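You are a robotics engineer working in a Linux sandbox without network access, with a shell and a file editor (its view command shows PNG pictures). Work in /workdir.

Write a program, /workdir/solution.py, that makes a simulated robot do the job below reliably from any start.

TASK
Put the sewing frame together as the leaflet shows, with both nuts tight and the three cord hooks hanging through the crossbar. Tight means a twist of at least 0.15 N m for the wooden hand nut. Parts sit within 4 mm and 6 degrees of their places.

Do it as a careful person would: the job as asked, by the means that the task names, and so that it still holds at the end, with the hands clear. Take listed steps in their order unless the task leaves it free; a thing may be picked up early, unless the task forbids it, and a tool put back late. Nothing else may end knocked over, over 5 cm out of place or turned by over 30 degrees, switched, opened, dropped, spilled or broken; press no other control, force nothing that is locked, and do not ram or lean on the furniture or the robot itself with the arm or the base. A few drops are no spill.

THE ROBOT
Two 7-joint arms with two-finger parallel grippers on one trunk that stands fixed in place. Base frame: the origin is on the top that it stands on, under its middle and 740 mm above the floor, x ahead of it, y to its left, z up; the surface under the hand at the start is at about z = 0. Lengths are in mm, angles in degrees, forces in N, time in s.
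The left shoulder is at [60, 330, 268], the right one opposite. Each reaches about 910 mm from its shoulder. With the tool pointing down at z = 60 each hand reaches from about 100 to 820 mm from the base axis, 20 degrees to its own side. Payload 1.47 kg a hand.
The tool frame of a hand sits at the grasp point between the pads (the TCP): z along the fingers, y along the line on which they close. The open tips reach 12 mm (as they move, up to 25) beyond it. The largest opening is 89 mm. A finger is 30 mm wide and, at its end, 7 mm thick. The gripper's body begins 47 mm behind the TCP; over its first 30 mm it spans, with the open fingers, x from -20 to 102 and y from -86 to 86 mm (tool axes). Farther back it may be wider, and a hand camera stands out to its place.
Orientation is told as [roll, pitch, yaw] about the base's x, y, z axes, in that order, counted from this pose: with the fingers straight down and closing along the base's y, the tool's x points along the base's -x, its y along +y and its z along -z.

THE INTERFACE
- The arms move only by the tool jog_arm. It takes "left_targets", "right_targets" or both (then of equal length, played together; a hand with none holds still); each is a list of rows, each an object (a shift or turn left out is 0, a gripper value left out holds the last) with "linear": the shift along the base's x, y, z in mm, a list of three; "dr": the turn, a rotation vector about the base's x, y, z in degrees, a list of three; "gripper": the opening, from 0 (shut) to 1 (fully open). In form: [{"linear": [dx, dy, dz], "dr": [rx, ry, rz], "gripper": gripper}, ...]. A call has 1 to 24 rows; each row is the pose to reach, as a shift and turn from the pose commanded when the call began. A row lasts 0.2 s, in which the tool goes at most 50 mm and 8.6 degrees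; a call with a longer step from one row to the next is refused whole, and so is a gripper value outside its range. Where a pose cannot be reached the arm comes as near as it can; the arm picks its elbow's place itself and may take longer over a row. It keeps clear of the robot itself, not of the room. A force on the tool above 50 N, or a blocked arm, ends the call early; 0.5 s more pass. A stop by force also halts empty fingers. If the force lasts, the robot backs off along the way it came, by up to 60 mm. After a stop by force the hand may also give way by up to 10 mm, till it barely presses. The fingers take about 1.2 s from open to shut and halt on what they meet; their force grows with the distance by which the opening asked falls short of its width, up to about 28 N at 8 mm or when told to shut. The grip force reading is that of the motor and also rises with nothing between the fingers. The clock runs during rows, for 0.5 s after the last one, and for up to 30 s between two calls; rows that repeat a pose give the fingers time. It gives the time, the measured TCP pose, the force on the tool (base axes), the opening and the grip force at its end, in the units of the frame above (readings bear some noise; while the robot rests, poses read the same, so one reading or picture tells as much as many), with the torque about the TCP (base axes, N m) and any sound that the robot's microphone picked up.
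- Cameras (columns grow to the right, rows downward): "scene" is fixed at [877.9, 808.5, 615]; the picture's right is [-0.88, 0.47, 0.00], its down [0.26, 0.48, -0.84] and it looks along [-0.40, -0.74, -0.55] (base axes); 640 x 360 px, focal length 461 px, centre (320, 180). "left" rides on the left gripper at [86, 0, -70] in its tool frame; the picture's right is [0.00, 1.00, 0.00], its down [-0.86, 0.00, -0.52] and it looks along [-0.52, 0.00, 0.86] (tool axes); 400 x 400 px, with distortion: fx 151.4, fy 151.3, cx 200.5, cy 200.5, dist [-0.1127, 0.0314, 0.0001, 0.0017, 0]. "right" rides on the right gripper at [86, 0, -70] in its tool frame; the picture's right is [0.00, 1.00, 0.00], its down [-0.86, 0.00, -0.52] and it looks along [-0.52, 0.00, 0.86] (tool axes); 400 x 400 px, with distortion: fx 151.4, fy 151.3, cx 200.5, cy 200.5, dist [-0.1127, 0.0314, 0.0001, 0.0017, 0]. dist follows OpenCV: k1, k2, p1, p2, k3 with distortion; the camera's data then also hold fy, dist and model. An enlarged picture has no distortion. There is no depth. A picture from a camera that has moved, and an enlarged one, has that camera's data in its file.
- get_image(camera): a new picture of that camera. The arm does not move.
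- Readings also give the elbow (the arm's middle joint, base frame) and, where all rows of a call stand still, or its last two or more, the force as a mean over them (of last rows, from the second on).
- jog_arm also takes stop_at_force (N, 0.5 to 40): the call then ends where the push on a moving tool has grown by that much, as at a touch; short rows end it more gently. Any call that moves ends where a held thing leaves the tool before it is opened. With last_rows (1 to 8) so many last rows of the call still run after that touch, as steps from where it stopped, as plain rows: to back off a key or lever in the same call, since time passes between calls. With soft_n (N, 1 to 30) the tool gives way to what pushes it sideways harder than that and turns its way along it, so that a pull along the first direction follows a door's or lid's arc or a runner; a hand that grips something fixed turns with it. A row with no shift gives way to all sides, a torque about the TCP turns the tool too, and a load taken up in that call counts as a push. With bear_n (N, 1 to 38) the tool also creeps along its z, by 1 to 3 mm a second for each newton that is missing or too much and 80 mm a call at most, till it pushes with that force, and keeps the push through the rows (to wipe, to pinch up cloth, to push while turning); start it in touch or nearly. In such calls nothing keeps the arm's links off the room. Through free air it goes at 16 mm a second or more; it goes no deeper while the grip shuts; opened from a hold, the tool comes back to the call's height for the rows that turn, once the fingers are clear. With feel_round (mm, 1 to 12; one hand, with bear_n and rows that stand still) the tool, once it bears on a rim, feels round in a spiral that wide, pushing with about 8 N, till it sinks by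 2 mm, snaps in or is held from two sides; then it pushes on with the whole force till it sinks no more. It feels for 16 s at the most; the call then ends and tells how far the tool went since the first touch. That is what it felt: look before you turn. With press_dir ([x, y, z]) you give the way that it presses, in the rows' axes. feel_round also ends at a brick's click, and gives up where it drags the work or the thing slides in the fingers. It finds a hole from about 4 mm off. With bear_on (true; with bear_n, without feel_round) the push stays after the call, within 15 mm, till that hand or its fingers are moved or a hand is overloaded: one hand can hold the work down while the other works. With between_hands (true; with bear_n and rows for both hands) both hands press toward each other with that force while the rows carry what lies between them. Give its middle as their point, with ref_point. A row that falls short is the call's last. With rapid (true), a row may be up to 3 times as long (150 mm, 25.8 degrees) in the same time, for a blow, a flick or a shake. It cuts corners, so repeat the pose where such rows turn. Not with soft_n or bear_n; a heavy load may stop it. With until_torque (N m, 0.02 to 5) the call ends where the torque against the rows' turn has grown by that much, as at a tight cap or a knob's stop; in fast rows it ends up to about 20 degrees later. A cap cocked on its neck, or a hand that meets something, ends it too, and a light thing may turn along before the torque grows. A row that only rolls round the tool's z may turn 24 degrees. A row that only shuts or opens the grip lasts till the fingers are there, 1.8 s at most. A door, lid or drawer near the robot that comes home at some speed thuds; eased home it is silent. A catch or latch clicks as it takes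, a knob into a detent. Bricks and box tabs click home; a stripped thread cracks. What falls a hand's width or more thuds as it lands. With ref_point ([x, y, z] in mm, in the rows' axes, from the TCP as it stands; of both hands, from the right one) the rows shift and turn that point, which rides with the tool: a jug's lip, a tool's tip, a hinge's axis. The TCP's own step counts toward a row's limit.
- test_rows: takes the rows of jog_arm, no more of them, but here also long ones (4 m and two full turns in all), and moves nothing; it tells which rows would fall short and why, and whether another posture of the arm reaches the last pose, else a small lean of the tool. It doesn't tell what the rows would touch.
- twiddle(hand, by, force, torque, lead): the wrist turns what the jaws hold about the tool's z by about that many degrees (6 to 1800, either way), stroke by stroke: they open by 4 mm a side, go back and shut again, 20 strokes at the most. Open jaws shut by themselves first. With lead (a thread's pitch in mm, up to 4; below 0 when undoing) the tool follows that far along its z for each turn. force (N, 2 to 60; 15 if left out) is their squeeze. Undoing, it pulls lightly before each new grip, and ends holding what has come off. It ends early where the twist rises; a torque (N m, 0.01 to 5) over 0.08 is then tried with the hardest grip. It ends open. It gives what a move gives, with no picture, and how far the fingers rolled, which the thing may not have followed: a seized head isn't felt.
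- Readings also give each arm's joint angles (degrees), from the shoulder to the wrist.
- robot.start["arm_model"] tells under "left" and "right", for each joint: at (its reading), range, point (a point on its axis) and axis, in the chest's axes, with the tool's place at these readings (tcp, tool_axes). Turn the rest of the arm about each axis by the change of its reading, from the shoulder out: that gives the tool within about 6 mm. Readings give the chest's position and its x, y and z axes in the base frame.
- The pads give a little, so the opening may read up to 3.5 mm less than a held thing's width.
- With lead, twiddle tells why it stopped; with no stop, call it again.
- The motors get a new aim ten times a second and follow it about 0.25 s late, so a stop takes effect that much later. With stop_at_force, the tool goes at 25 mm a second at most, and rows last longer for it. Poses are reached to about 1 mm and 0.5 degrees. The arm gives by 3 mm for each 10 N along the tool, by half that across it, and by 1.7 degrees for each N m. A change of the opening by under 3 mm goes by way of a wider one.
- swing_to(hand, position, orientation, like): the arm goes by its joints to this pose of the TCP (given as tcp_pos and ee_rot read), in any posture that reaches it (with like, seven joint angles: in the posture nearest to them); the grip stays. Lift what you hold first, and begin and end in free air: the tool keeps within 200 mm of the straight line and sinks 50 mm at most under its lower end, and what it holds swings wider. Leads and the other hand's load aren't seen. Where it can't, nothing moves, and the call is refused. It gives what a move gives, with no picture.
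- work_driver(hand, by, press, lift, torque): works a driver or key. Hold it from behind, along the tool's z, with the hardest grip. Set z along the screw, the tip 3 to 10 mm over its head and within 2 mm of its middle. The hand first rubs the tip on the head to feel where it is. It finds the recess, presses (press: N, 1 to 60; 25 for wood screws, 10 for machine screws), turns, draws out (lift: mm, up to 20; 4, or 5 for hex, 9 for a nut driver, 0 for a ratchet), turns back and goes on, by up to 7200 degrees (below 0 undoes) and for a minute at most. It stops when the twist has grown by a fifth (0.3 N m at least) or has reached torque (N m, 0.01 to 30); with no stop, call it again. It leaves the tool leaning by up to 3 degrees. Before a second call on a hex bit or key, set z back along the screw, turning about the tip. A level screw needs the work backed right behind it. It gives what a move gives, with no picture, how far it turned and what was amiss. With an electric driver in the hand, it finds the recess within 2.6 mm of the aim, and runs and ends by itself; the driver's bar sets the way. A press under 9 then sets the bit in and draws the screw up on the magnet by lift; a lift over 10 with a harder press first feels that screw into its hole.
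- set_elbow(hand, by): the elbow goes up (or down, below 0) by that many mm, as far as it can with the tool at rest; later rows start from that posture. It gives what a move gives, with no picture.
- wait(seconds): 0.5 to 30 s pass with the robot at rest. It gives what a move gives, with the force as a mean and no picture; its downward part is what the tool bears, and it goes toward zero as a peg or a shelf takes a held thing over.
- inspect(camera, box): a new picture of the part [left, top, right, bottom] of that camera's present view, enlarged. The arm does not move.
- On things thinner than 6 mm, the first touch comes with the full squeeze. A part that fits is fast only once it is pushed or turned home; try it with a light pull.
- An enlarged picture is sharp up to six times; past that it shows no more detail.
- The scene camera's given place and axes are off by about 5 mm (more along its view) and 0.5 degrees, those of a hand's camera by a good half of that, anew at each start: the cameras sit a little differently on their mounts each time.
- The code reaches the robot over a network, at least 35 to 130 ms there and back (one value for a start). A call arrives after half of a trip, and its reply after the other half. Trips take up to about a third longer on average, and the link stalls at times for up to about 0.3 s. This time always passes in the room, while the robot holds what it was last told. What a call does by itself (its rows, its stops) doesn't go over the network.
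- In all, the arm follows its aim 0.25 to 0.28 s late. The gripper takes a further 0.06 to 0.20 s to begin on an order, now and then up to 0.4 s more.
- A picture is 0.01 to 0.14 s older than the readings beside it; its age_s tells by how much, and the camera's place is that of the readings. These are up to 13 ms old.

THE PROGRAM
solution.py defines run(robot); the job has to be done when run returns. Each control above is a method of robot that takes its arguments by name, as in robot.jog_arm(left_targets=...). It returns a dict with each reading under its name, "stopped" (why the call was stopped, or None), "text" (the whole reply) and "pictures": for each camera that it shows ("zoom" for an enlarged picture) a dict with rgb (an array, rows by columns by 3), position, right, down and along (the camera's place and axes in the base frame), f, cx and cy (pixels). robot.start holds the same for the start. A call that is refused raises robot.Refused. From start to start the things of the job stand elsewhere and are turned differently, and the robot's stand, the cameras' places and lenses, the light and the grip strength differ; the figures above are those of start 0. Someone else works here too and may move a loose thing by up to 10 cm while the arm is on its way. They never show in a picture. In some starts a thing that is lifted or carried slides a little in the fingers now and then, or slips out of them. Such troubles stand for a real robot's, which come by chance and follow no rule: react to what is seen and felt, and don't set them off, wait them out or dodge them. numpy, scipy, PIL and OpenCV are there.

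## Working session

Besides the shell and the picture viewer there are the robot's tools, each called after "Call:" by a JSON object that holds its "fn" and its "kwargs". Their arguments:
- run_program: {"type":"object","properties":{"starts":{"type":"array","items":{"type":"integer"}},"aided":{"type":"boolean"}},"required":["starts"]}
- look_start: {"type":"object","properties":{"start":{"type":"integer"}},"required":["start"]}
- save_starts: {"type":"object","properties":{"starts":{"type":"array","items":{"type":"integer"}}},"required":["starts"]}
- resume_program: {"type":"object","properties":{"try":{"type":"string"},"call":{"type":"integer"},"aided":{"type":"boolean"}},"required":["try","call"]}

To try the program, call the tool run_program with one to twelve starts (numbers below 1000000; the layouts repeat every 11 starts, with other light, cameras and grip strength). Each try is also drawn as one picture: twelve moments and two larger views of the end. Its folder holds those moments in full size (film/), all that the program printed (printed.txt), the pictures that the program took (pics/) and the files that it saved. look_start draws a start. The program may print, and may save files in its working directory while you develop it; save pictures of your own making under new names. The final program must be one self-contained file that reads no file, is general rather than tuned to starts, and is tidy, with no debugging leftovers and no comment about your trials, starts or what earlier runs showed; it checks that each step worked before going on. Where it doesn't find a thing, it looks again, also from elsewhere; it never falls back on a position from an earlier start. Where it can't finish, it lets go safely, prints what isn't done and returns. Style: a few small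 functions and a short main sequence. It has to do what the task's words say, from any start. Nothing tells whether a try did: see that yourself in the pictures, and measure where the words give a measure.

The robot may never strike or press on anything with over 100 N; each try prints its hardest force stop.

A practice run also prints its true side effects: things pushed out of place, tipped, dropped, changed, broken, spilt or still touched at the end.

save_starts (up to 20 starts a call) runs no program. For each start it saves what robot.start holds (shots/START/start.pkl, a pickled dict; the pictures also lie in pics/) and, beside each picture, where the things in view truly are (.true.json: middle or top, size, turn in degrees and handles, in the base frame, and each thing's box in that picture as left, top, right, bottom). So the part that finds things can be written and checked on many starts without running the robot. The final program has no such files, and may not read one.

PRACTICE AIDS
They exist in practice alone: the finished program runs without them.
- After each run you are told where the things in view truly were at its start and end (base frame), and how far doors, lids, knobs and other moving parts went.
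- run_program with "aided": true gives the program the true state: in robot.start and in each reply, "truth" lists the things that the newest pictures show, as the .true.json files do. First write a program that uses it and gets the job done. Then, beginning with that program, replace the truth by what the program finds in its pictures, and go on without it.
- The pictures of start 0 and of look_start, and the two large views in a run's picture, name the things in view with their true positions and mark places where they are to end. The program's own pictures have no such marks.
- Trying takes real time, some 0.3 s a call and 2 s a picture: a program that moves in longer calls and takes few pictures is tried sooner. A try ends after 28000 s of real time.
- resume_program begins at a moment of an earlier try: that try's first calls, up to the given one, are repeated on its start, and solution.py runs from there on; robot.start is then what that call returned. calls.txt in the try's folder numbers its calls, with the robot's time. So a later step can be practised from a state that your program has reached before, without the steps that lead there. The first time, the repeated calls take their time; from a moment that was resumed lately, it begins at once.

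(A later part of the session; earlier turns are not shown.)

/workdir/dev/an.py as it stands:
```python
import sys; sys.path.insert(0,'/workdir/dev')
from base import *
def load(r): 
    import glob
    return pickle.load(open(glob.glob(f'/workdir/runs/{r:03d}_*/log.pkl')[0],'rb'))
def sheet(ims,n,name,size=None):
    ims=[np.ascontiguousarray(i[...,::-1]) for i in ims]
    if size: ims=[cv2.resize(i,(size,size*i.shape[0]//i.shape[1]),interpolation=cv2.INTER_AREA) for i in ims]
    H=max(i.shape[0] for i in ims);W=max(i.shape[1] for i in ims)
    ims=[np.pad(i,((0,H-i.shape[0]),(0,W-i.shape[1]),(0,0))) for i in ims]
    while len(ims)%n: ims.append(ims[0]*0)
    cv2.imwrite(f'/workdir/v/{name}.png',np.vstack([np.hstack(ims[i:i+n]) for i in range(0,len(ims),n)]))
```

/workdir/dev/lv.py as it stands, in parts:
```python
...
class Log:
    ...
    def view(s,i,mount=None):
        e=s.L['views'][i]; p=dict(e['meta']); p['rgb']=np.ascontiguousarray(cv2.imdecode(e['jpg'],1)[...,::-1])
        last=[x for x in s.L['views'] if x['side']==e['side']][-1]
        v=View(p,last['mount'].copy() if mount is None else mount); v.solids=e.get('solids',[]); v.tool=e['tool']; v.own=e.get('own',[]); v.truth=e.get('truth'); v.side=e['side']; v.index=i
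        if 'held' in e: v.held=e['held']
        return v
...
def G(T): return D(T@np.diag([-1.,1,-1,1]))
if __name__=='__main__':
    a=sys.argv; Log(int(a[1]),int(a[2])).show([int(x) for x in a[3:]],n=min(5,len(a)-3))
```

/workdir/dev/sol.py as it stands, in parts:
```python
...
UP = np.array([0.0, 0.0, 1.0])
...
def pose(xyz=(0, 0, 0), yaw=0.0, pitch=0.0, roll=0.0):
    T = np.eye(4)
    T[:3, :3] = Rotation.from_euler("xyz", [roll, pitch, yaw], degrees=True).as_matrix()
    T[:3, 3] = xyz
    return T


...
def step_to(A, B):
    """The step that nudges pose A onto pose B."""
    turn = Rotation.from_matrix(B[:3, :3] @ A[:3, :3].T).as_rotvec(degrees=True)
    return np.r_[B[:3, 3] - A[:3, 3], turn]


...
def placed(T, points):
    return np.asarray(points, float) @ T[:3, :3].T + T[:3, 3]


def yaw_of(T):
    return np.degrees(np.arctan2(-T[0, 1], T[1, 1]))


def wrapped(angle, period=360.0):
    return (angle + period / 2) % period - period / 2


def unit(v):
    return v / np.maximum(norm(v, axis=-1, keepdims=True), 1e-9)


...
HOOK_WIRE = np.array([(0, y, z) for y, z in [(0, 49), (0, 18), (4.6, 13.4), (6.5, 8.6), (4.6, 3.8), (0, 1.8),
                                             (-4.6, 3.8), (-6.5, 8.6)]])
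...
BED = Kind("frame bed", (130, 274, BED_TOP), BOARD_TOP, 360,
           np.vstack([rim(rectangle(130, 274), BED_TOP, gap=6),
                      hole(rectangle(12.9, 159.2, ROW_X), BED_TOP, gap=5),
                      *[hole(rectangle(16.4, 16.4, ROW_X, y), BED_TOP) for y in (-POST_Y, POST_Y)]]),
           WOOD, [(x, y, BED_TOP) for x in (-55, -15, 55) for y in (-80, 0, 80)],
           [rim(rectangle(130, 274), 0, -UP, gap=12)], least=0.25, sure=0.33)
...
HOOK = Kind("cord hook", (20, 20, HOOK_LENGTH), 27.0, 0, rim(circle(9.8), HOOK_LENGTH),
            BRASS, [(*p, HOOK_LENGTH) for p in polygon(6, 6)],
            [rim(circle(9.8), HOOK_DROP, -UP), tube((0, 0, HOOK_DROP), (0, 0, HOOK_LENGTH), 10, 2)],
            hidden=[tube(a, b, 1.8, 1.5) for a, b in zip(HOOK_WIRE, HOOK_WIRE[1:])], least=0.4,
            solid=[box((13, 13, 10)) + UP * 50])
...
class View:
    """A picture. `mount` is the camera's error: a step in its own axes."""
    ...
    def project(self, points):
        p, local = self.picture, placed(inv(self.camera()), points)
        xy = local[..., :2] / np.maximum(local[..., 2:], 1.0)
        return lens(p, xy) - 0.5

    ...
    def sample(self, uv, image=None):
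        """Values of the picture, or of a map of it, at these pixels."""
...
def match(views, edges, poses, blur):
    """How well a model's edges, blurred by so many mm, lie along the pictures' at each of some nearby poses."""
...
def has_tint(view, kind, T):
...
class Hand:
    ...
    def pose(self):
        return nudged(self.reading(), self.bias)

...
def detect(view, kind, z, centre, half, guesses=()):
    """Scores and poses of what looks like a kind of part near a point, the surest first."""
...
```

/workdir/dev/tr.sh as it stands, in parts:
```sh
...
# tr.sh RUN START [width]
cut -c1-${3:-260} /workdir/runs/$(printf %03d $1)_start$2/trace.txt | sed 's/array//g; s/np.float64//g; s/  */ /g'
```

View /workdir/v/a.png

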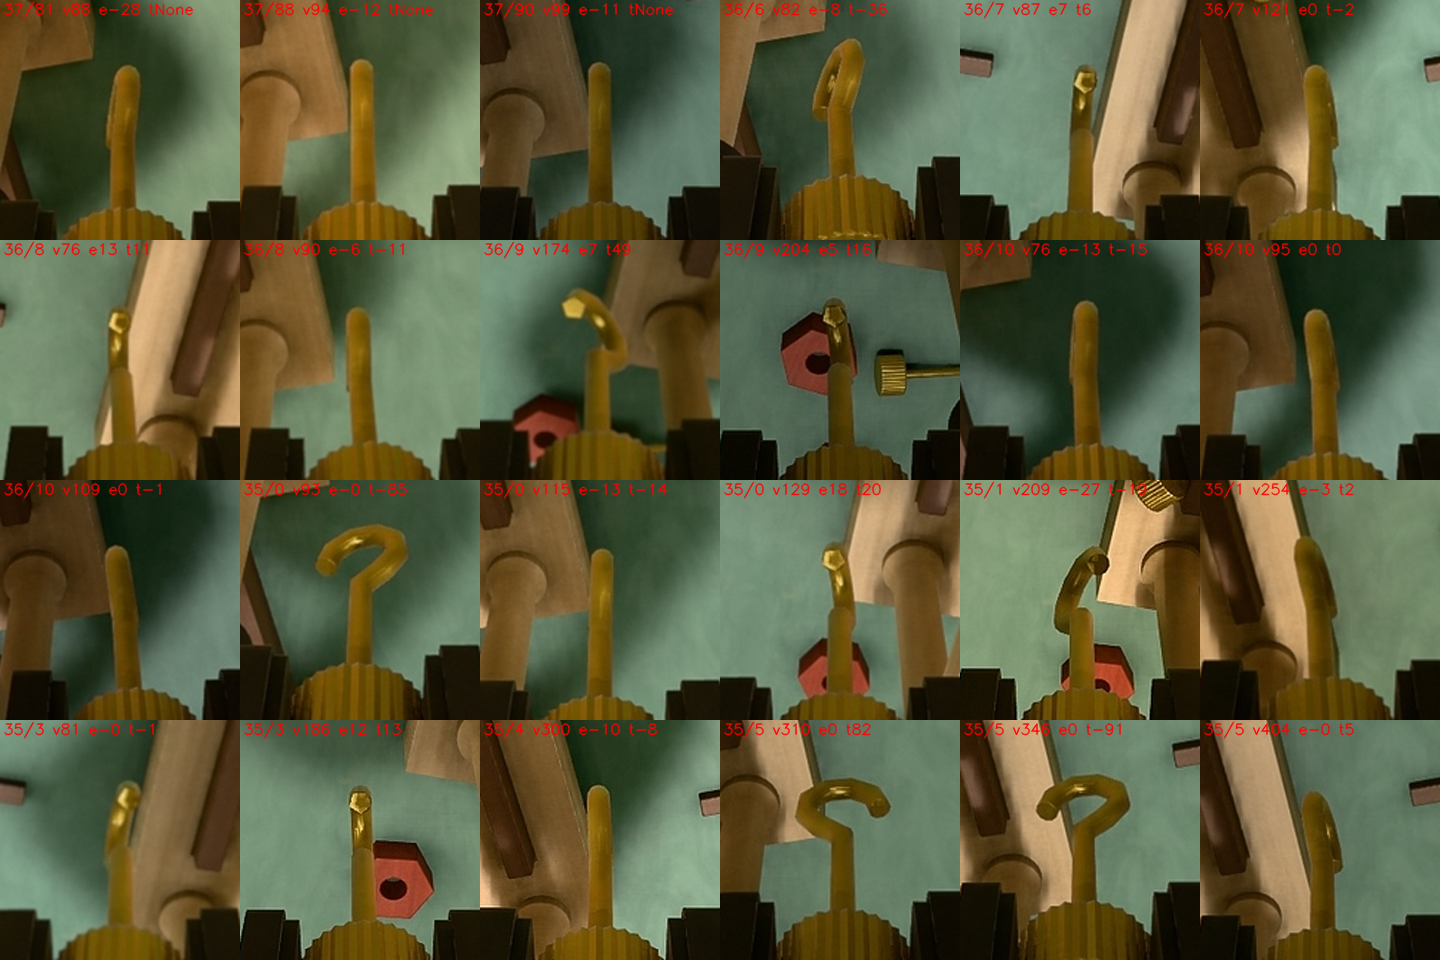

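```bash
cd /workdir/dev; cat > t39.py <<'E'
from lv import *
import pickle
S=[]
for run,starts in [(37,range(79,91)),(36,[6,7,8,9,10]),(35,[0,1,2,3,4,5]),(22,[0,1,2,3,5,6]),(30,range(67,79))]:
    for s in starts:
        try: L=Log(run,s)
        except Exception as e: print(run,s,e); continue
        met=False
        for t,k,T,vs in L.fits:
            if t=='meet' and k=='cord hook': met=True
            if t=='seat': met=False
            if t=='grasp' and k=='cord hook':
                v=L.view(vs[0]); tr=[x for x in v.truth or [] if 'cord hook' in x['name']]
                c=placed(T,UP*30); ty=None
                if tr:
                    x=min(tr,key=lambda x:norm(np.array(x['centre'])-c)); ty=wrapped(x['yaw']-90)
                    if norm(np.array(x['centre'])-c)>10: continue
                elif not met: ty=0.
                held=getattr(v,'held',None)
                if held is None: continue
                S.append(dict(tag=f'{run}/{s} v{vs[0]}',pic=v.picture,mount=v.mount,solids=v.solids,own=v.own,tool=v.tool,grasp=held[1],T=T,ty=ty,met=met))
print(len(S), sum(s['met'] for s in S)); pickle.dump(S,open('hooks.pkl','wb'))
E
python t39.py
cat > t40.py <<'E'
from lv import *
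import pickle,time
S=pickle.load(open('hooks.pkl','rb'))
def mk(s):
    v=View(s['pic'],s['mount']); v.solids=s['solids']; v.own=s['own']; return v
def brassy(view):
    red,green,blue=np.moveaxis(view.rgb,-1,0)
    return (np.minimum(red,green)-blue)/(red+10)
if __name__=='__main__':
    ims=[]
    for s in [s for s in S if s['met']][::2][:16]+[s for s in S if not s['met']][::9][:16]:
        v=mk(s); T=s['T']; b=brassy(v); u=v.project(placed(T,UP*12)); h=75; x0,y0=int(u[0]),int(u[1])
        ref=np.median(v.sample(v.project(placed(T,[UP*z for z in range(20,34)])),b[...,None]))
        im=np.pad(np.clip(b*300,0,255).astype(np.uint8),h)[y0:y0+2*h,x0:x0+2*h]
        im=cv2.applyColorMap(im,cv2.COLORMAP_JET)[...,::-1].copy(); cv2.putText(im,f"{s['tag']} {ref:.2f}",(2,12),0,.4,(255,255,255),1); ims.append(im)
    sheet(ims,8,'a',180)
E
python t40.py
```

```text
30 67 [Errno 2] No such file or directory: '/workdir/runs/030_start67/log.pkl'
94 33
```

View /workdir/v/a.png

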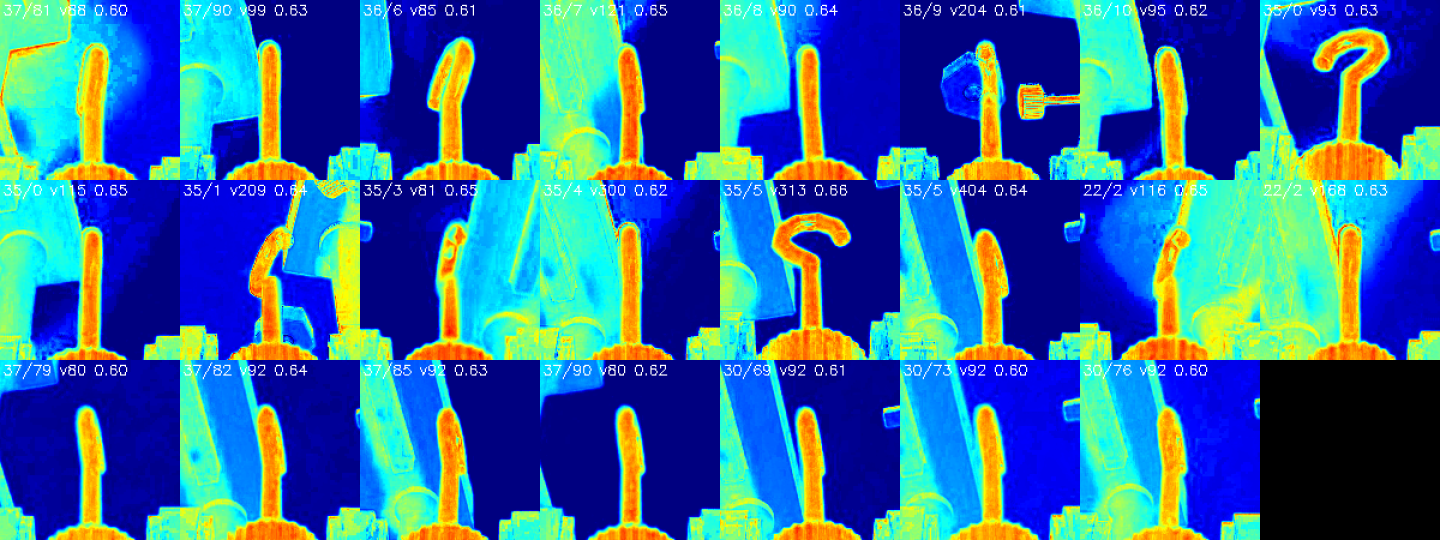

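```bash
cd /workdir/dev; cat > t41.py <<'E'
from t40 import *
def hook_turn(view,T,thr=.45,gain=10,r=1.8,top=36,end=1.5,step=2,full=False):
    wire=HOOK_WIRE.astype(float).copy(); wire[0,2]=top; wire[-1]-=end*unit(wire[-1]-wire[-2])
    middle,scale=view.project(placed(T,UP*15)),view.scale(T[:3,3])
    ticks=np.arange(-26,26,.125)*scale
    red,green,blue=np.moveaxis(view.sample(middle+np.dstack(np.meshgrid(ticks,ticks))),-1,0)
    brass=np.clip(((np.minimum(red,green)-blue)/(red+10)-thr)*gain,-1,1)
    def cover(turn):
        stamp=np.zeros((272,272),np.uint8)
        line=(view.project(placed(T@pose(yaw=turn),wire))-middle)/scale*8+136
        cv2.polylines(stamp,[(line*16).astype(np.int32)],False,255,int(round(2*r*8)),cv2.LINE_AA,4)
        return cv2.matchTemplate(brass,stamp.astype(np.float32)/255,cv2.TM_CCORR).max()
    turns=np.arange(-180,180,8); c=[cover(t) for t in turns]; t0=turns[np.argmax(c)]
    fine=t0+np.arange(-8,8.1,1); f=[cover(t) for t in fine]
    return (fine[np.argmax(f)],turns,c) if full else fine[np.argmax(f)]
def ev(verbose=False,**k):
    E=[]
    for s in S:
        v=mk(s); T=s['tool']@s['grasp']; t=hook_turn(v,T,**k); y=wrapped(yaw_of(T)+t)
        if s['ty'] is not None: E.append((wrapped(y-s['ty']),s['met'],wrapped(yaw_of(s['T'])-s['ty'])))
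        if verbose and (s['met'] or abs(E[-1][0])>2.5): print(s['tag'],'true',None if s['ty'] is None else round(s['ty']),'old',round(yaw_of(s['T'])),'new',round(y),s['met'])
    E=np.array(E); m=E[:,1]>0; w=wrapped(E[:,0],180)
    print(k,'met: rms %.1f max %.0f'%(np.sqrt(np.mean(w[m]**2)),abs(w[m]).max()),'plain: mean %.1f rms %.1f max %.0f'%(w[~m].mean(),np.sqrt(np.mean(w[~m]**2)),abs(w[~m]).max()),'flips',(abs(E[:,0])>90).sum())
if __name__=='__main__':
    t=time.time(); ev(True); print((time.time()-t)/len(S))
E
OMP_NUM_THREADS=1 python t41.py
```

```text
37/81 v88 true None old -28 new -27 True
37/84 v80 true 0 old 0 new 16 False
37/84 v86 true 0 old 0 new 16 False
37/88 v94 true None old -12 new -11 True
37/90 v99 true None old -11 new -12 True
36/6 v82 true -36 old -8 new -35 True
36/6 v85 true -28 old 0 new -31 True
36/7 v87 true 6 old 7 new 10 True
36/7 v121 true -2 old 0 new -2 True
36/8 v76 true 11 old 13 new -165 True
36/8 v90 true -11 old -6 new 173 True
36/9 v174 true 49 old 7 new 49 True
36/9 v204 true 16 old 5 new 10 True
36/10 v76 true -15 old -13 new 170 True
36/10 v95 true 0 old 0 new -1 True
36/10 v109 true -1 old 0 new 1 True
35/0 v93 true -85 old 0 new -86 True
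35/0 v96 true -86 old 0 new -93 True
35/0 v115 true -14 old -13 new -15 True
35/0 v129 true 20 old 18 new -172 True
35/1 v209 true -19 old -27 new -20 True
35/1 v254 true 2 old -3 new -1 True
35/3 v81 true -1 old 0 new 16 True
35/3 v186 true 13 old 12 new 12 True
35/4 v300 true -8 old -10 new -13 True
35/5 v310 true 82 old 0 new 82 True
35/5 v313 true 82 old 0 new 87 True
35/5 v346 true -91 old 0 new -92 True
35/5 v404 true 5 old 0 new 5 True
22/1 v148 true 4 old 6 new 2 True
22/2 v116 true -6 old -8 new -161 True
22/2 v155 true 8 old 0 new 9 True
22/2 v168 true -13 old -12 new -20 True
22/5 v131 true 12 old 16 new 13 True
22/6 v139 true 5 old 6 new 21 True
30/75 v92 true 0 old 0 new 17 False
{} met: rms 7.4 max 25 plain: mean 0.6 rms 3.7 max 17 flips 5
0.19752995257681988
```

```bash
cd /workdir/dev; cat > t42.py <<'E'
from t41 import *
tags=['37/84 v80','35/3 v81','36/8 v76','22/2 v116','22/6 v139','35/0 v129','36/10 v76','35/0 v96']
rows=[[],[],[]]
for s in [s for t in tags for s in S if s['tag']==t]:
    view=mk(s); T=s['tool']@s['grasp']
    wire=HOOK_WIRE.astype(float).copy(); wire[0,2]=36; wire[-1]-=1.5*unit(wire[-1]-wire[-2])
    middle,scale=view.project(placed(T,UP*15)),view.scale(T[:3,3]); ticks=np.arange(-26,26,.125)*scale
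    rgb=view.sample(middle+np.dstack(np.meshgrid(ticks,ticks))); red,green,blue=np.moveaxis(rgb,-1,0)
    brass=np.clip(((np.minimum(red,green)-blue)/(red+10)-.45)*10,-1,1)
    c=slice(68,348); d=slice(118,298)
    rows[0].append(np.clip(rgb*1.4,0,255).astype(np.uint8)[c,d])
    for row,turn in ((1,s['ty']-yaw_of(T)),(2,hook_turn(view,T))):
        stamp=np.zeros((272,272),np.uint8); line=(view.project(placed(T@pose(yaw=turn),wire))-middle)/scale*8+136
        cv2.polylines(stamp,[(line*16).astype(np.int32)],False,255,29,cv2.LINE_AA,4)
        m=cv2.matchTemplate(brass,stamp.astype(np.float32)/255,cv2.TM_CCORR); y,x=np.unravel_index(m.argmax(),m.shape)
        im=np.dstack([(brass*100+120).astype(np.uint8)]*3); cs,_=cv2.findContours((stamp>127).astype(np.uint8),cv2.RETR_LIST,cv2.CHAIN_APPROX_NONE)
        cv2.drawContours(im,cs,-1,(255,0,0),1,offset=(int(x),int(y))); im=im[c,d].copy(); cv2.putText(im,f'{turn:.0f} {m.max():.0f} {x-72},{y-72}',(2,14),0,.5,(255,255,0),1); rows[row].append(im)
cv2.imwrite('/workdir/v/a.png',np.vstack([np.hstack(r) for r in rows])[...,::-1])
E
python t42.py
```

```text
(no output)
```

View /workdir/v/a.png

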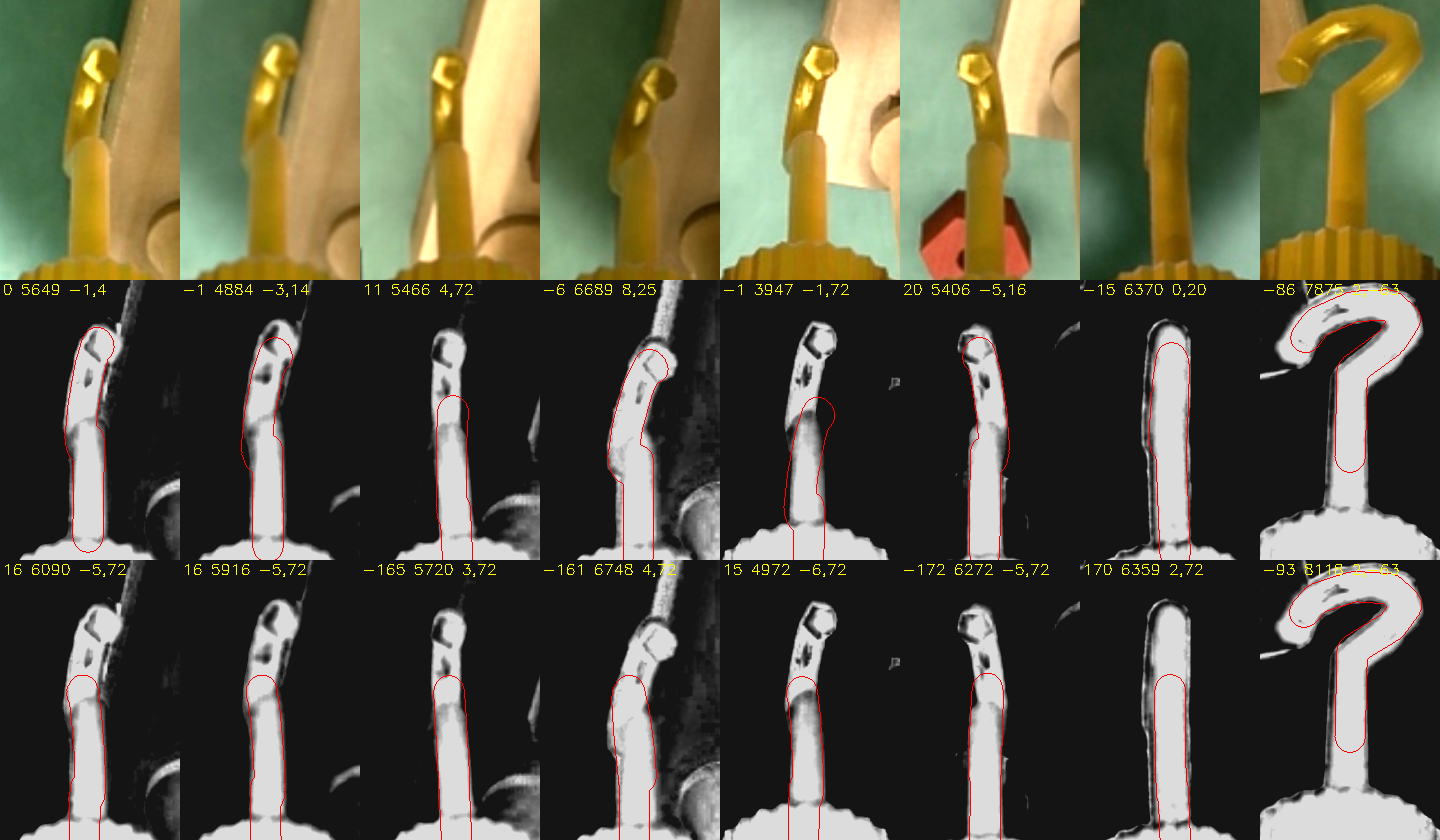

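```bash
cd /workdir/dev; cat > t41.py <<'E'
from t40 import *
def hook_turn(view,T,thr=.45,gain=10,r=1.9,end=1.0,fill=13,grow=1.0,full=False):
    wire=HOOK_WIRE.astype(float).copy(); wire[-1]-=end*unit(wire[-1]-wire[-2]); wire[:,1]*=grow
    middle,scale=view.project(placed(T,UP*15)),view.scale(T[:3,3])
    ticks=np.arange(-26,26,.125)*scale
    red,green,blue=np.moveaxis(view.sample(middle+np.dstack(np.meshgrid(ticks,ticks))),-1,0)
    brass=np.clip(((np.minimum(red,green)-blue)/(red+10)-thr)*gain,-1,1)
    brass=ndimage.grey_closing(brass,fill)
    brass[ndimage.grey_opening(brass,(20,72))>0]=0
    def cover(turn):
        stamp=np.zeros((272,272),np.uint8)
        line=(view.project(placed(T@pose(yaw=turn),wire))-middle)/scale*8+136
        cv2.polylines(stamp,[(line*16).astype(np.int32)],False,255,int(round(2*r*8)),cv2.LINE_AA,4)
        return cv2.matchTemplate(brass,stamp.astype(np.float32)/255,cv2.TM_CCORR).max()
    turns=np.arange(-180,180,8); c=[cover(t) for t in turns]; t0=turns[np.argmax(c)]
    fine=t0+np.arange(-8,8.1,1); f=[cover(t) for t in fine]
    return (fine[np.argmax(f)],turns,c) if full else fine[np.argmax(f)]
def ev(verbose=False,**k):
    E=[]
    for s in S:
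        v=mk(s); T=s['tool']@s['grasp']; t=hook_turn(v,T,**k); y=wrapped(yaw_of(T)+t)
        if s['ty'] is not None: E.append((wrapped(y-s['ty']),s['met'],wrapped(yaw_of(s['T'])-s['ty'])))
        if verbose and (s['met'] or abs(E[-1][0])>2.5): print(s['tag'],'true',None if s['ty'] is None else round(s['ty']),'old',round(yaw_of(s['T'])),'new',round(y),s['met'],end=' | ')
    E=np.array(E); m=E[:,1]>0; w=wrapped(E[:,0],180)
    print(k,'met: rms %.1f max %.0f'%(np.sqrt(np.mean(w[m]**2)),abs(w[m]).max()),'plain: mean %.1f rms %.1f max %.0f'%(w[~m].mean(),np.sqrt(np.mean(w[~m]**2)),abs(w[~m]).max()),'flips',(abs(E[:,0])>90).sum(),flush=True)
if __name__=='__main__':
    ev(True)
    for k in [dict(thr=.4),dict(r=2.1),dict(r=1.7),dict(gain=5),dict(grow=1.08),dict(fill=7),dict(end=0)]: ev(**k)
E
OMP_NUM_THREADS=1 python t41.py
```

```text
37/81 v88 true None old -28 new -29 True | 37/84 v80 true 0 old 0 new 178 False | 37/88 v94 true None old -12 new -2 True | 37/90 v99 true None old -11 new -8 True | 36/6 v82 true -36 old -8 new -35 True | 36/6 v85 true -28 old 0 new -30 True | 36/7 v87 true 6 old 7 new 7 True | 36/7 v121 true -2 old 0 new -2 True | 36/8 v76 true 11 old 13 new 11 True | 36/8 v90 true -11 old -6 new 171 True | 36/9 v174 true 49 old 7 new 48 True | 36/9 v204 true 16 old 5 new 15 True | 36/10 v76 true -15 old -13 new -20 True | 36/10 v95 true 0 old 0 new 6 True | 36/10 v109 true -1 old 0 new 0 True | 35/0 v93 true -85 old 0 new -86 True | 35/0 v96 true -86 old 0 new -93 True | 35/0 v115 true -14 old -13 new -15 True | 35/0 v129 true 20 old 18 new 18 True | 35/1 v209 true -19 old -27 new -19 True | 35/1 v254 true 2 old -3 new 2 True | 35/3 v81 true -1 old 0 new -1 True | 35/3 v186 true 13 old 12 new 12 True | 35/4 v300 true -8 old -10 new -6 True | 35/5 v310 true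 82 old 0 new 82 True | 35/5 v313 true 82 old 0 new 88 True | 35/5 v346 true -91 old 0 new -92 True | 35/5 v404 true 5 old 0 new 6 True | 22/1 v148 true 4 old 6 new 4 True | 22/2 v116 true -6 old -8 new -9 True | 22/2 v155 true 8 old 0 new 13 True | 22/2 v168 true -13 old -12 new 16 True | 22/5 v131 true 12 old 16 new 13 True | 22/6 v139 true 5 old 6 new 6 True | 30/74 v92 true 0 old 0 new 3 False | {} met: rms 5.9 max 29 plain: mean -0.3 rms 0.9 max 3 flips 2
{'thr': 0.4} met: rms 4.2 max 11 plain: mean 0.8 rms 1.7 max 7 flips 2
{'r': 2.1} met: rms 2.4 max 5 plain: mean -2.4 rms 2.6 max 4 flips 2
{'r': 1.7} met: rms 6.3 max 30 plain: mean 1.0 rms 1.6 max 5 flips 1
{'gain': 5} met: rms 4.0 max 17 plain: mean -0.3 rms 0.9 max 2 flips 3
{'grow': 1.08} met: rms 2.4 max 7 plain: mean -0.7 rms 1.1 max 2 flips 2
{'fill': 7} met: rms 2.8 max 8 plain: mean -0.3 rms 0.8 max 2 flips 2
{'end': 0} met: rms 2.9 max 8 plain: mean -0.5 rms 1.1 max 3 flips 1
```

```bash
cd /workdir/dev; cat > t41.py <<'E'
from t40 import *
def hook_turn(view,T,thr=.45,gain=10,r=1.95,end=1.0,fill=7,grow=1.06,leans=(-2,-1,0,1,2)):
    wire=HOOK_WIRE.astype(float).copy(); wire[-1]-=end*unit(wire[-1]-wire[-2]); wire[:,1]*=grow
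    middle,scale=view.project(placed(T,UP*15)),view.scale(T[:3,3])
    ticks=np.arange(-26,26,.125)*scale
    red,green,blue=np.moveaxis(view.sample(middle+np.dstack(np.meshgrid(ticks,ticks))),-1,0)
    brass=np.clip(((np.minimum(red,green)-blue)/(red+10)-thr)*gain,-1,1)
    if fill: brass=ndimage.grey_closing(brass,fill)
    brass[ndimage.grey_opening(brass,(20,72))>0]=0
    def cover(c):
        turn,lean=c
        stamp=np.zeros((272,272),np.uint8)
        line=(view.project(placed(T@pose(yaw=turn,pitch=0),wire))-middle)@pose(yaw=lean)[:2,:2]/scale*8+136
        cv2.polylines(stamp,[(line*16).astype(np.int32)],False,255,int(round(2*r*8)),cv2.LINE_AA,4)
        return cv2.matchTemplate(brass,stamp.astype(np.float32)/255,cv2.TM_CCORR).max()
    t0,_=max(product(range(-120,121,6),[0]),key=cover)
    return max(product(t0+np.arange(-9,9.1,1.5),leans),key=cover)[0]
def ev(verbose=False,**k):
    E=[]
    for i,s in enumerate(S):
        if not s['met'] and i%2: continue
        v=mk(s); T=s['tool']@s['grasp']; t=hook_turn(v,T,**k); y=wrapped(yaw_of(T)+t)
        if s['ty'] is not None: E.append((wrapped(y-s['ty']),s['met'],wrapped(yaw_of(s['T'])-s['ty'])))
        if verbose and (s['ty'] is None or abs(E[-1][0])>2.5): print(s['tag'],'true',None if s['ty'] is None else round(s['ty']),'new',round(y),end=' | ')
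    E=np.array(E); m=E[:,1]>0; w=E[:,0]
    print(k,'met: rms %.1f max %.0f'%(np.sqrt(np.mean(w[m]**2)),abs(w[m]).max()),'plain: mean %.1f rms %.1f max %.0f'%(w[~m].mean(),np.sqrt(np.mean(w[~m]**2)),abs(w[~m]).max()),flush=True)
if __name__=='__main__':
    for k in eval(sys.argv[1]): ev(True,**k)
E
export OMP_NUM_THREADS=1; (python t41.py "[{},dict(leans=[0]),dict(fill=0),dict(grow=1.0)]" > o1.txt &  python t41.py "[dict(r=2.1),dict(gain=5),dict(grow=1.12),dict(end=0)]" > o2.txt; wait); cat o1.txt o2.txt
```

```text
37/79 v80 true 0 new -3 | 37/80 v87 true 0 new -3 | 37/80 v99 true 0 new -3 | 37/81 v88 true None new -29 | 37/83 v86 true 0 new -3 | 37/88 v94 true None new -5 | 37/90 v99 true None new -11 | 36/9 v174 true 49 new 46 | 36/9 v204 true 16 new 13 | 36/10 v95 true 0 new 5 | 35/0 v96 true -86 new -90 | 35/0 v115 true -14 new -10 | 35/0 v129 true 20 new 17 | 35/1 v254 true 2 new -1 | 35/5 v313 true 82 new 86 | 35/5 v346 true -91 new -88 | 22/1 v148 true 4 new 0 | 22/2 v155 true 8 new 11 | 22/2 v168 true -13 new -23 | 30/69 v86 true 0 new -3 | 30/73 v80 true 0 new -3 | 30/77 v92 true 0 new -4 | 30/78 v92 true 0 new -3 | {} met: rms 3.0 max 10 plain: mean -1.9 rms 2.1 max 4
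37/79 v80 true 0 new -3 | 37/81 v88 true None new -27 | 37/88 v94 true None new -5 | 37/90 v99 true None new -11 | 36/8 v90 true -11 new -7 | 36/9 v174 true 49 new 46 | 36/10 v76 true -15 new -18 | 36/10 v95 true 0 new 5 | 35/0 v129 true 20 new 15 | 35/5 v313 true 82 new 86 | 35/5 v346 true -91 new -88 | 22/1 v148 true 4 new 1 | 22/2 v155 true 8 new 11 | 22/2 v168 true -13 new -20 | {'leans': [0]} met: rms 2.6 max 7 plain: mean -1.5 rms 1.6 max 3
37/79 v80 true 0 new -3 | 37/80 v87 true 0 new -3 | 37/80 v99 true 0 new -3 | 37/81 v88 true None new -29 | 37/83 v86 true 0 new -3 | 37/88 v94 true None new -9 | 37/90 v99 true None new -12 | 36/9 v204 true 16 new 13 | 35/0 v96 true -86 new -90 | 35/0 v129 true 20 new 17 | 35/1 v254 true 2 new -1 | 35/5 v346 true -91 new -88 | 22/1 v148 true 4 new 0 | 22/2 v168 true -13 new -23 | 30/69 v86 true 0 new -3 | 30/73 v80 true 0 new -3 | 30/77 v92 true 0 new -4 | 30/78 v92 true 0 new -3 | {'fill': 0} met: rms 2.7 max 10 plain: mean -1.9 rms 2.1 max 4
37/79 v80 true 0 new -3 | 37/81 v88 true None new -29 | 37/83 v86 true 0 new -3 | 37/88 v94 true None new -5 | 37/90 v99 true None new -11 | 36/10 v95 true 0 new 5 | 35/0 v96 true -86 new -93 | 35/0 v129 true 20 new 17 | 35/5 v313 true 82 new 87 | 22/1 v148 true 4 new 1 | 22/2 v155 true 8 new 11 | 22/2 v168 true -13 new -23 | 30/69 v86 true 0 new -3 | 30/73 v80 true 0 new -3 | 30/73 v92 true 0 new -3 | 30/77 v92 true 0 new -4 | {'grow': 1.0} met: rms 2.9 max 10 plain: mean -1.8 rms 2.0 max 4
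37/79 v80 true 0 new -4 | 37/80 v87 true 0 new -5 | 37/80 v99 true 0 new -3 | 37/81 v88 true None new -27 | 37/81 v94 true 0 new -3 | 37/82 v80 true 0 new -3 | 37/82 v92 true 0 new -3 | 37/83 v86 true 0 new -5 | 37/84 v92 true 0 new -3 | 37/85 v86 true 0 new -3 | 37/86 v80 true 0 new -3 | 37/86 v92 true 0 new -3 | 37/88 v94 true None new -6 | 37/89 v80 true 0 new -3 | 37/89 v92 true 0 new -3 | 37/90 v99 true None new -11 | 36/6 v85 true -28 new -25 | 36/7 v87 true 6 new 9 | 36/7 v121 true -2 new -6 | 36/8 v90 true -11 new -7 | 36/9 v174 true 49 new 44 | 36/9 v204 true 16 new 13 | 36/10 v76 true -15 new -10 | 36/10 v95 true 0 new 3 | 35/0 v96 true -86 new -90 | 35/0 v129 true 20 new 15 | 35/1 v254 true 2 new -1 | 35/3 v81 true -1 new 3 | 22/1 v148 true 4 new 0 | 22/2 v168 true -13 new -21 | 22/5 v131 true 12 new 9 | 22/6 v139 true 5 new 9 | 30/68 v80 true 0 new -3 | 30/68 v92 true 0 new -4 | 30/69 v86 true 0 new -4 | 30/70 v86 true 0 new -3 | 30/70 v98 true 0 new -3 | 30/73 v80 true 0 new -4 | 30/73 v92 true 0 new -3 | 30/75 v86 true 0 new -3 | 30/75 v98 true 0 new -3 | 30/76 v86 true 0 new -3 | 30/77 v80 true 0 new -3 | 30/77 v92 true 0 new -5 | 30/78 v92 true 0 new -3 | {'r': 2.1} met: rms 3.2 max 8 plain: mean -3.2 rms 3.4 max 5
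37/79 v80 true 0 new -3 | 37/80 v87 true 0 new -3 | 37/80 v99 true 0 new -3 | 37/81 v88 true None new -29 | 37/82 v92 true 0 new -3 | 37/83 v86 true 0 new -3 | 37/88 v94 true None new -5 | 37/90 v99 true None new -11 | 36/10 v95 true 0 new 5 | 35/0 v96 true -86 new -90 | 35/0 v115 true -14 new -10 | 35/1 v254 true 2 new -1 | 35/5 v313 true 82 new 86 | 35/5 v346 true -91 new -88 | 22/1 v148 true 4 new 0 | 22/2 v168 true -13 new -23 | 30/69 v86 true 0 new -3 | 30/73 v80 true 0 new -3 | 30/77 v92 true 0 new -4 | {'gain': 5} met: rms 2.8 max 10 plain: mean -1.9 rms 2.1 max 4
37/79 v80 true 0 new -3 | 37/80 v87 true 0 new -3 | 37/80 v99 true 0 new -3 | 37/81 v88 true None new -27 | 37/82 v80 true 0 new -3 | 37/82 v92 true 0 new -3 | 37/83 v86 true 0 new -3 | 37/86 v80 true 0 new -3 | 37/86 v92 true 0 new -3 | 37/88 v94 true None new -5 | 37/89 v80 true 0 new -3 | 37/90 v99 true None new -11 | 36/9 v174 true 49 new 46 | 36/9 v204 true 16 new 13 | 36/10 v95 true 0 new 3 | 35/0 v115 true -14 new -10 | 35/0 v129 true 20 new 17 | 35/1 v254 true 2 new -1 | 35/5 v310 true 82 new 78 | 35/5 v346 true -91 new -87 | 22/1 v148 true 4 new 0 | 22/2 v168 true -13 new -21 | 30/68 v80 true 0 new -3 | 30/68 v92 true 0 new -3 | 30/69 v86 true 0 new -3 | 30/73 v80 true 0 new -3 | 30/77 v80 true 0 new -3 | 30/77 v92 true 0 new -4 | 30/78 v92 true 0 new -3 | {'grow': 1.12} met: rms 2.8 max 8 plain: mean -2.4 rms 2.5 max 4
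37/79 v80 true 0 new -3 | 37/80 v87 true 0 new -3 | 37/80 v99 true 0 new -3 | 37/81 v88 true None new -27 | 37/82 v80 true 0 new -3 | 37/82 v92 true 0 new -3 | 37/83 v86 true 0 new -3 | 37/86 v80 true 0 new -3 | 37/88 v94 true None new -5 | 37/89 v80 true 0 new -3 | 37/90 v99 true None new -11 | 36/9 v174 true 49 new 46 | 36/9 v204 true 16 new 13 | 36/10 v95 true 0 new 5 | 35/0 v96 true -86 new -90 | 35/0 v115 true -14 new -10 | 35/0 v129 true 20 new 17 | 35/1 v254 true 2 new -1 | 22/1 v148 true 4 new 0 | 22/2 v168 true -13 new -23 | 30/68 v80 true 0 new -3 | 30/68 v92 true 0 new -3 | 30/69 v86 true 0 new -3 | 30/73 v80 true 0 new -3 | 30/73 v92 true 0 new -3 | 30/77 v80 true 0 new -3 | 30/77 v92 true 0 new -4 | 30/78 v92 true 0 new -3 | {'end': 0} met: rms 2.9 max 10 plain: mean -2.4 rms 2.5 max 4
```

```bash
cd /workdir/dev; sed -i 's/leans=(-2,-1,0,1,2)/leans=(0,)/; s/ev(True,\*\*k)/ev(False,**k)/' t41.py; export OMP_NUM_THREADS=1; (python t41.py "[dict(r=r,grow=g,fill=0,thr=.45,gain=5,end=e) for r in (1.75,1.88) for g in (1,1.08) for e in (0,1.5)]" > o1.txt &  python t41.py "[dict(r=r,grow=g,fill=0,thr=t,gain=5,end=1) for r in (1.75,1.88) for g in (1,1.08) for t in (.41,.49)]" > o2.txt; wait); cat o1.txt o2.txt
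```

```text
{'r': 1.75, 'grow': 1, 'fill': 0, 'thr': 0.45, 'gain': 5, 'end': 0} met: rms 2.6 max 8 plain: mean 0.8 rms 1.3 max 3
{'r': 1.75, 'grow': 1, 'fill': 0, 'thr': 0.45, 'gain': 5, 'end': 1.5} met: rms 2.8 max 10 plain: mean 1.1 rms 1.5 max 3
{'r': 1.75, 'grow': 1.08, 'fill': 0, 'thr': 0.45, 'gain': 5, 'end': 0} met: rms 2.2 max 8 plain: mean -0.0 rms 0.6 max 2
{'r': 1.75, 'grow': 1.08, 'fill': 0, 'thr': 0.45, 'gain': 5, 'end': 1.5} met: rms 2.2 max 8 plain: mean 0.2 rms 0.8 max 2
{'r': 1.88, 'grow': 1, 'fill': 0, 'thr': 0.45, 'gain': 5, 'end': 0} met: rms 2.2 max 7 plain: mean -0.2 rms 0.9 max 3
{'r': 1.88, 'grow': 1, 'fill': 0, 'thr': 0.45, 'gain': 5, 'end': 1.5} met: rms 2.3 max 7 plain: mean -0.1 rms 0.8 max 3
{'r': 1.88, 'grow': 1.08, 'fill': 0, 'thr': 0.45, 'gain': 5, 'end': 0} met: rms 2.0 max 7 plain: mean -1.3 rms 1.5 max 3
{'r': 1.88, 'grow': 1.08, 'fill': 0, 'thr': 0.45, 'gain': 5, 'end': 1.5} met: rms 2.0 max 7 plain: mean -0.5 rms 1.0 max 2
{'r': 1.75, 'grow': 1, 'fill': 0, 'thr': 0.41, 'gain': 5, 'end': 1} met: rms 3.7 max 11 plain: mean 1.4 rms 1.9 max 5
{'r': 1.75, 'grow': 1, 'fill': 0, 'thr': 0.49, 'gain': 5, 'end': 1} met: rms 2.2 max 5 plain: mean 0.0 rms 0.7 max 2
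{'r': 1.75, 'grow': 1.08, 'fill': 0, 'thr': 0.41, 'gain': 5, 'end': 1} met: rms 2.9 max 10 plain: mean 1.3 rms 1.6 max 3
{'r': 1.75, 'grow': 1.08, 'fill': 0, 'thr': 0.49, 'gain': 5, 'end': 1} met: rms 1.9 max 4 plain: mean -0.5 rms 1.1 max 3
{'r': 1.88, 'grow': 1, 'fill': 0, 'thr': 0.41, 'gain': 5, 'end': 1} met: rms 3.0 max 10 plain: mean 0.3 rms 1.1 max 3
{'r': 1.88, 'grow': 1, 'fill': 0, 'thr': 0.49, 'gain': 5, 'end': 1} met: rms 2.5 max 7 plain: mean -1.2 rms 1.5 max 3
{'r': 1.88, 'grow': 1.08, 'fill': 0, 'thr': 0.41, 'gain': 5, 'end': 1} met: rms 2.4 max 8 plain: mean -0.1 rms 0.8 max 3
{'r': 1.88, 'grow': 1.08, 'fill': 0, 'thr': 0.49, 'gain': 5, 'end': 1} met: rms 2.5 max 5 plain: mean -1.5 rms 1.7 max 4
```

```bash
cd /workdir/dev; cat > t43.py <<'E'
from lv import *
import pickle
out=[]
for s in eval(sys.argv[1]):
    L=Log(37,s)
    for t,k,T,vs in L.fits:
        if k=='frame bed' and t=='sight' and vs[0]>28:
            v=L.view(vs[0]); f=detect(v,BED,12,T[:3,3],167,[T])
            line=[(round(sc,2),[round(x) for x in step_to(T,F)[[0,1,5]]]) for sc,F in f]
            near=[x for x in line if norm(x[1][:2])<3 and abs(x[1][2])<3]; far=[x for x in line if x not in near]
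            out.append(f"{near[0][0] if near else None}/{far[0] if far else ''}")
    print(s,*out); out=[]
E
export OMP_NUM_THREADS=1; (python t43.py "[87,79,80,81]" > o1.txt & python t43.py "[82,85,88,90]" > o2.txt; wait); cat o1.txt o2.txt | sed 's/np.float64//g'
```

```text
87 0.85/((0.72), [0, 17, 0]) 0.79/((0.61), [0, 33, 0]) 1.0/((0.67), [0, 17, 0]) 0.93/((0.52), [0, -47, 0]) 0.97/((0.69), [0, -33, 0]) 0.91/((0.56), [0, 50, 0]) 0.97/((0.67), [0, -33, 0]) 0.86/((0.5), [0, 50, 0]) 0.45/((0.85), [14, 0, 0]) 0.49/((0.87), [14, 0, 0]) 0.51/((0.84), [16, 0, 0])
79 0.84/((0.62), [0, 33, 0]) 0.8/((0.67), [0, 41, 0]) 1.0/((0.68), [0, -40, 0]) 0.88/((0.62), [0, -41, 0]) 0.97/((0.68), [0, -33, 0]) 0.9/((0.55), [0, 38, 0]) 0.92/((0.64), [0, 33, 0]) 0.94/((0.65), [0, -33, 0]) 0.66/((0.46), [0, 33, 0]) 0.84/((0.61), [0, 17, 0]) 0.83/((0.61), [0, 16, 0]) 0.84/((0.61), [0, -40, 0]) 0.85/((0.67), [0, -24, 0])
80 0.87/((0.65), [0, 41, 0]) 0.83/((0.54), [0, -22, 0]) 0.98/((0.72), [0, -40, 0]) 0.87/((0.64), [0, -40, 0]) 0.96/((0.63), [0, 17, 0]) 0.88/((0.53), [0, 36, 0]) 0.93/((0.64), [0, 33, 0]) 0.91/((0.61), [0, -33, 0]) 0.62/((0.52), [0, -24, 0]) 0.85/((0.58), [0, 17, 0]) 0.86/((0.55), [0, 17, 0]) 0.83/((0.62), [0, -23, 0]) 0.83/((0.67), [0, -24, 0]) 0.82/((0.64), [0, -41, 0])
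81 0.86/((0.71), [0, 41, 0]) 0.83/((0.61), [0, 33, 0]) 1.0/((0.7), [0, -17, 0]) 0.88/((0.62), [0, -41, 0]) 0.95/((0.64), [0, -33, 0]) 0.89/ 0.93/((0.65), [0, 34, 0]) 0.92/((0.64), [0, -34, 0]) 0.76/((0.44), [-37, -32, -179]) 0.84/((0.61), [0, -46, 0]) 0.88/((0.58), [0, 9, 0]) 0.87/((0.57), [0, -37, 0]) 0.86/((0.63), [0, -38, 0]) 0.87/((0.62), [0, 33, 0])
82 0.84/((0.71), [0, 17, 0]) 0.77/((0.59), [0, 33, 0]) 1.01/((0.71), [0, -17, 0]) 0.89/((0.63), [0, -17, 0]) 0.95/((0.67), [0, 18, 0]) 0.89/((0.54), [0, -33, 0]) 0.95/((0.65), [0, 36, 0]) 0.94/((0.65), [0, -34, 0]) 0.71/((0.43), [0, 38, 0]) 0.84/((0.59), [0, 17, 0]) 0.84/((0.48), [-2, 34, -1]) 0.89/((0.62), [0, -40, 0]) 0.87/((0.62), [0, 35, 0]) 0.85/((0.61), [0, 33, 0])
85 0.83/((0.64), [0, 24, 0]) 0.8/((0.62), [0, 17, 0]) 1.0/((0.7), [0, -40, 0]) 0.86/((0.64), [0, -41, 0]) 0.94/((0.64), [0, -33, 0]) 0.89/((0.47), [14, 0, 0]) 0.94/((0.68), [0, 34, 0]) 0.92/((0.67), [0, -33, 0]) 0.68/((0.45), [-15, 0, 0]) 0.82/((0.41), [-15, 0, -1]) 0.85/((0.56), [0, 17, 0]) 0.76/((0.59), [0, 38, 0]) 0.77/((0.56), [-49, -22, -1]) 0.66/((0.58), [-49, -3, -1])
88 0.84/((0.67), [0, 17, 0]) 0.81/((0.61), [0, 33, 0]) 1.01/((0.62), [0, -17, 0]) 0.94/((0.58), [0, -34, 0]) 0.94/((0.66), [0, -17, 0]) 0.87/((0.55), [0, 34, 0]) 0.9/((0.65), [0, 33, 0]) 0.94/((0.63), [0, -34, 0]) 0.67/((0.43), [0, 33, 0]) 0.81/((0.58), [0, -33, 0]) 0.85/((0.42), [-49, -87, 179]) 0.83/((0.58), [0, -40, 0]) 0.8/((0.6), [0, 35, 0]) 0.81/((0.57), [0, -36, 0])
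90 0.85/((0.66), [0, 13, 0]) 0.8/((0.55), [0, 55, 0]) 0.99/((0.72), [0, -40, 0]) 0.88/((0.59), [0, -17, 0]) 0.95/((0.66), [0, -33, 0]) 0.87/((0.52), [0, 50, 0]) 0.94/((0.63), [0, 34, 0]) 0.93/((0.64), [0, -33, 0]) 0.69/((0.44), [0, 35, 0]) 0.85/((0.58), [0, 17, 0]) 0.86/((0.65), [3, 0, 0]) 0.81/((0.6), [-1, -39, 0]) 0.8/((0.62), [0, -17, 0]) 0.78/((0.67), [0, 6, 0])
```

```bash
cd /workdir/dev; cat > t44.py <<'E'
from lv import *
for run,starts in [(37,range(79,91)),(36,[6,7,8,9,10]),(35,range(6))]:
    o=[]
    for s in starts:
        L=Log(run,s)
        for t,k,T,vs in L.fits:
            if t=='seat' and k=='cord hook':
                v=L.view(vs[0]); sc=match([v],HOOK.edges,[T],.4)[0]; tr=[x for x in v.truth or [] if 'cord hook' in x['name']]; d=''
                if tr:
                    c=placed(T,UP*30.5); d=min(norm(np.array(x['centre'])-c) for x in tr); d='' if d<4 else f'(off {d:.0f} v{vs[0]})'
                o.append(f'{s}:{sc:.2f}{"" if has_tint(v,HOOK,T) else "x"}{d}')
    print(run,*o)
E
python t44.py
```

```text
37 79:0.79 79:0.76 80:0.78 80:0.78 80:0.83 81:0.70 81:0.73 81:0.74 82:0.80 82:0.73 82:0.80 83:0.75 83:0.75 83:0.76 84:0.83 84:0.83 84:0.76 85:0.72 85:0.79 85:0.73 86:0.77 86:0.75 86:0.74 88:0.84 88:0.80 88:0.80 89:0.79 89:0.79 89:0.82 90:0.79 90:0.79 90:0.79
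36 6:0.58(off 35 v87) 7:0.84 7:0.73 8:0.82 8:0.81 9:0.81 10:0.65 10:0.72 10:0.74
35 0:0.83 0:0.82 1:0.71 1:0.69 2:0.78 3:0.83 3:0.83 4:0.80 5:0.04(off 31 v348) 5:-0.12(off 31 v349) 5:0.11(off 31 v350) 5:0.08(off 142 v406) 5:0.14(off 142 v407) 5:-0.07(off 142 v408)
```

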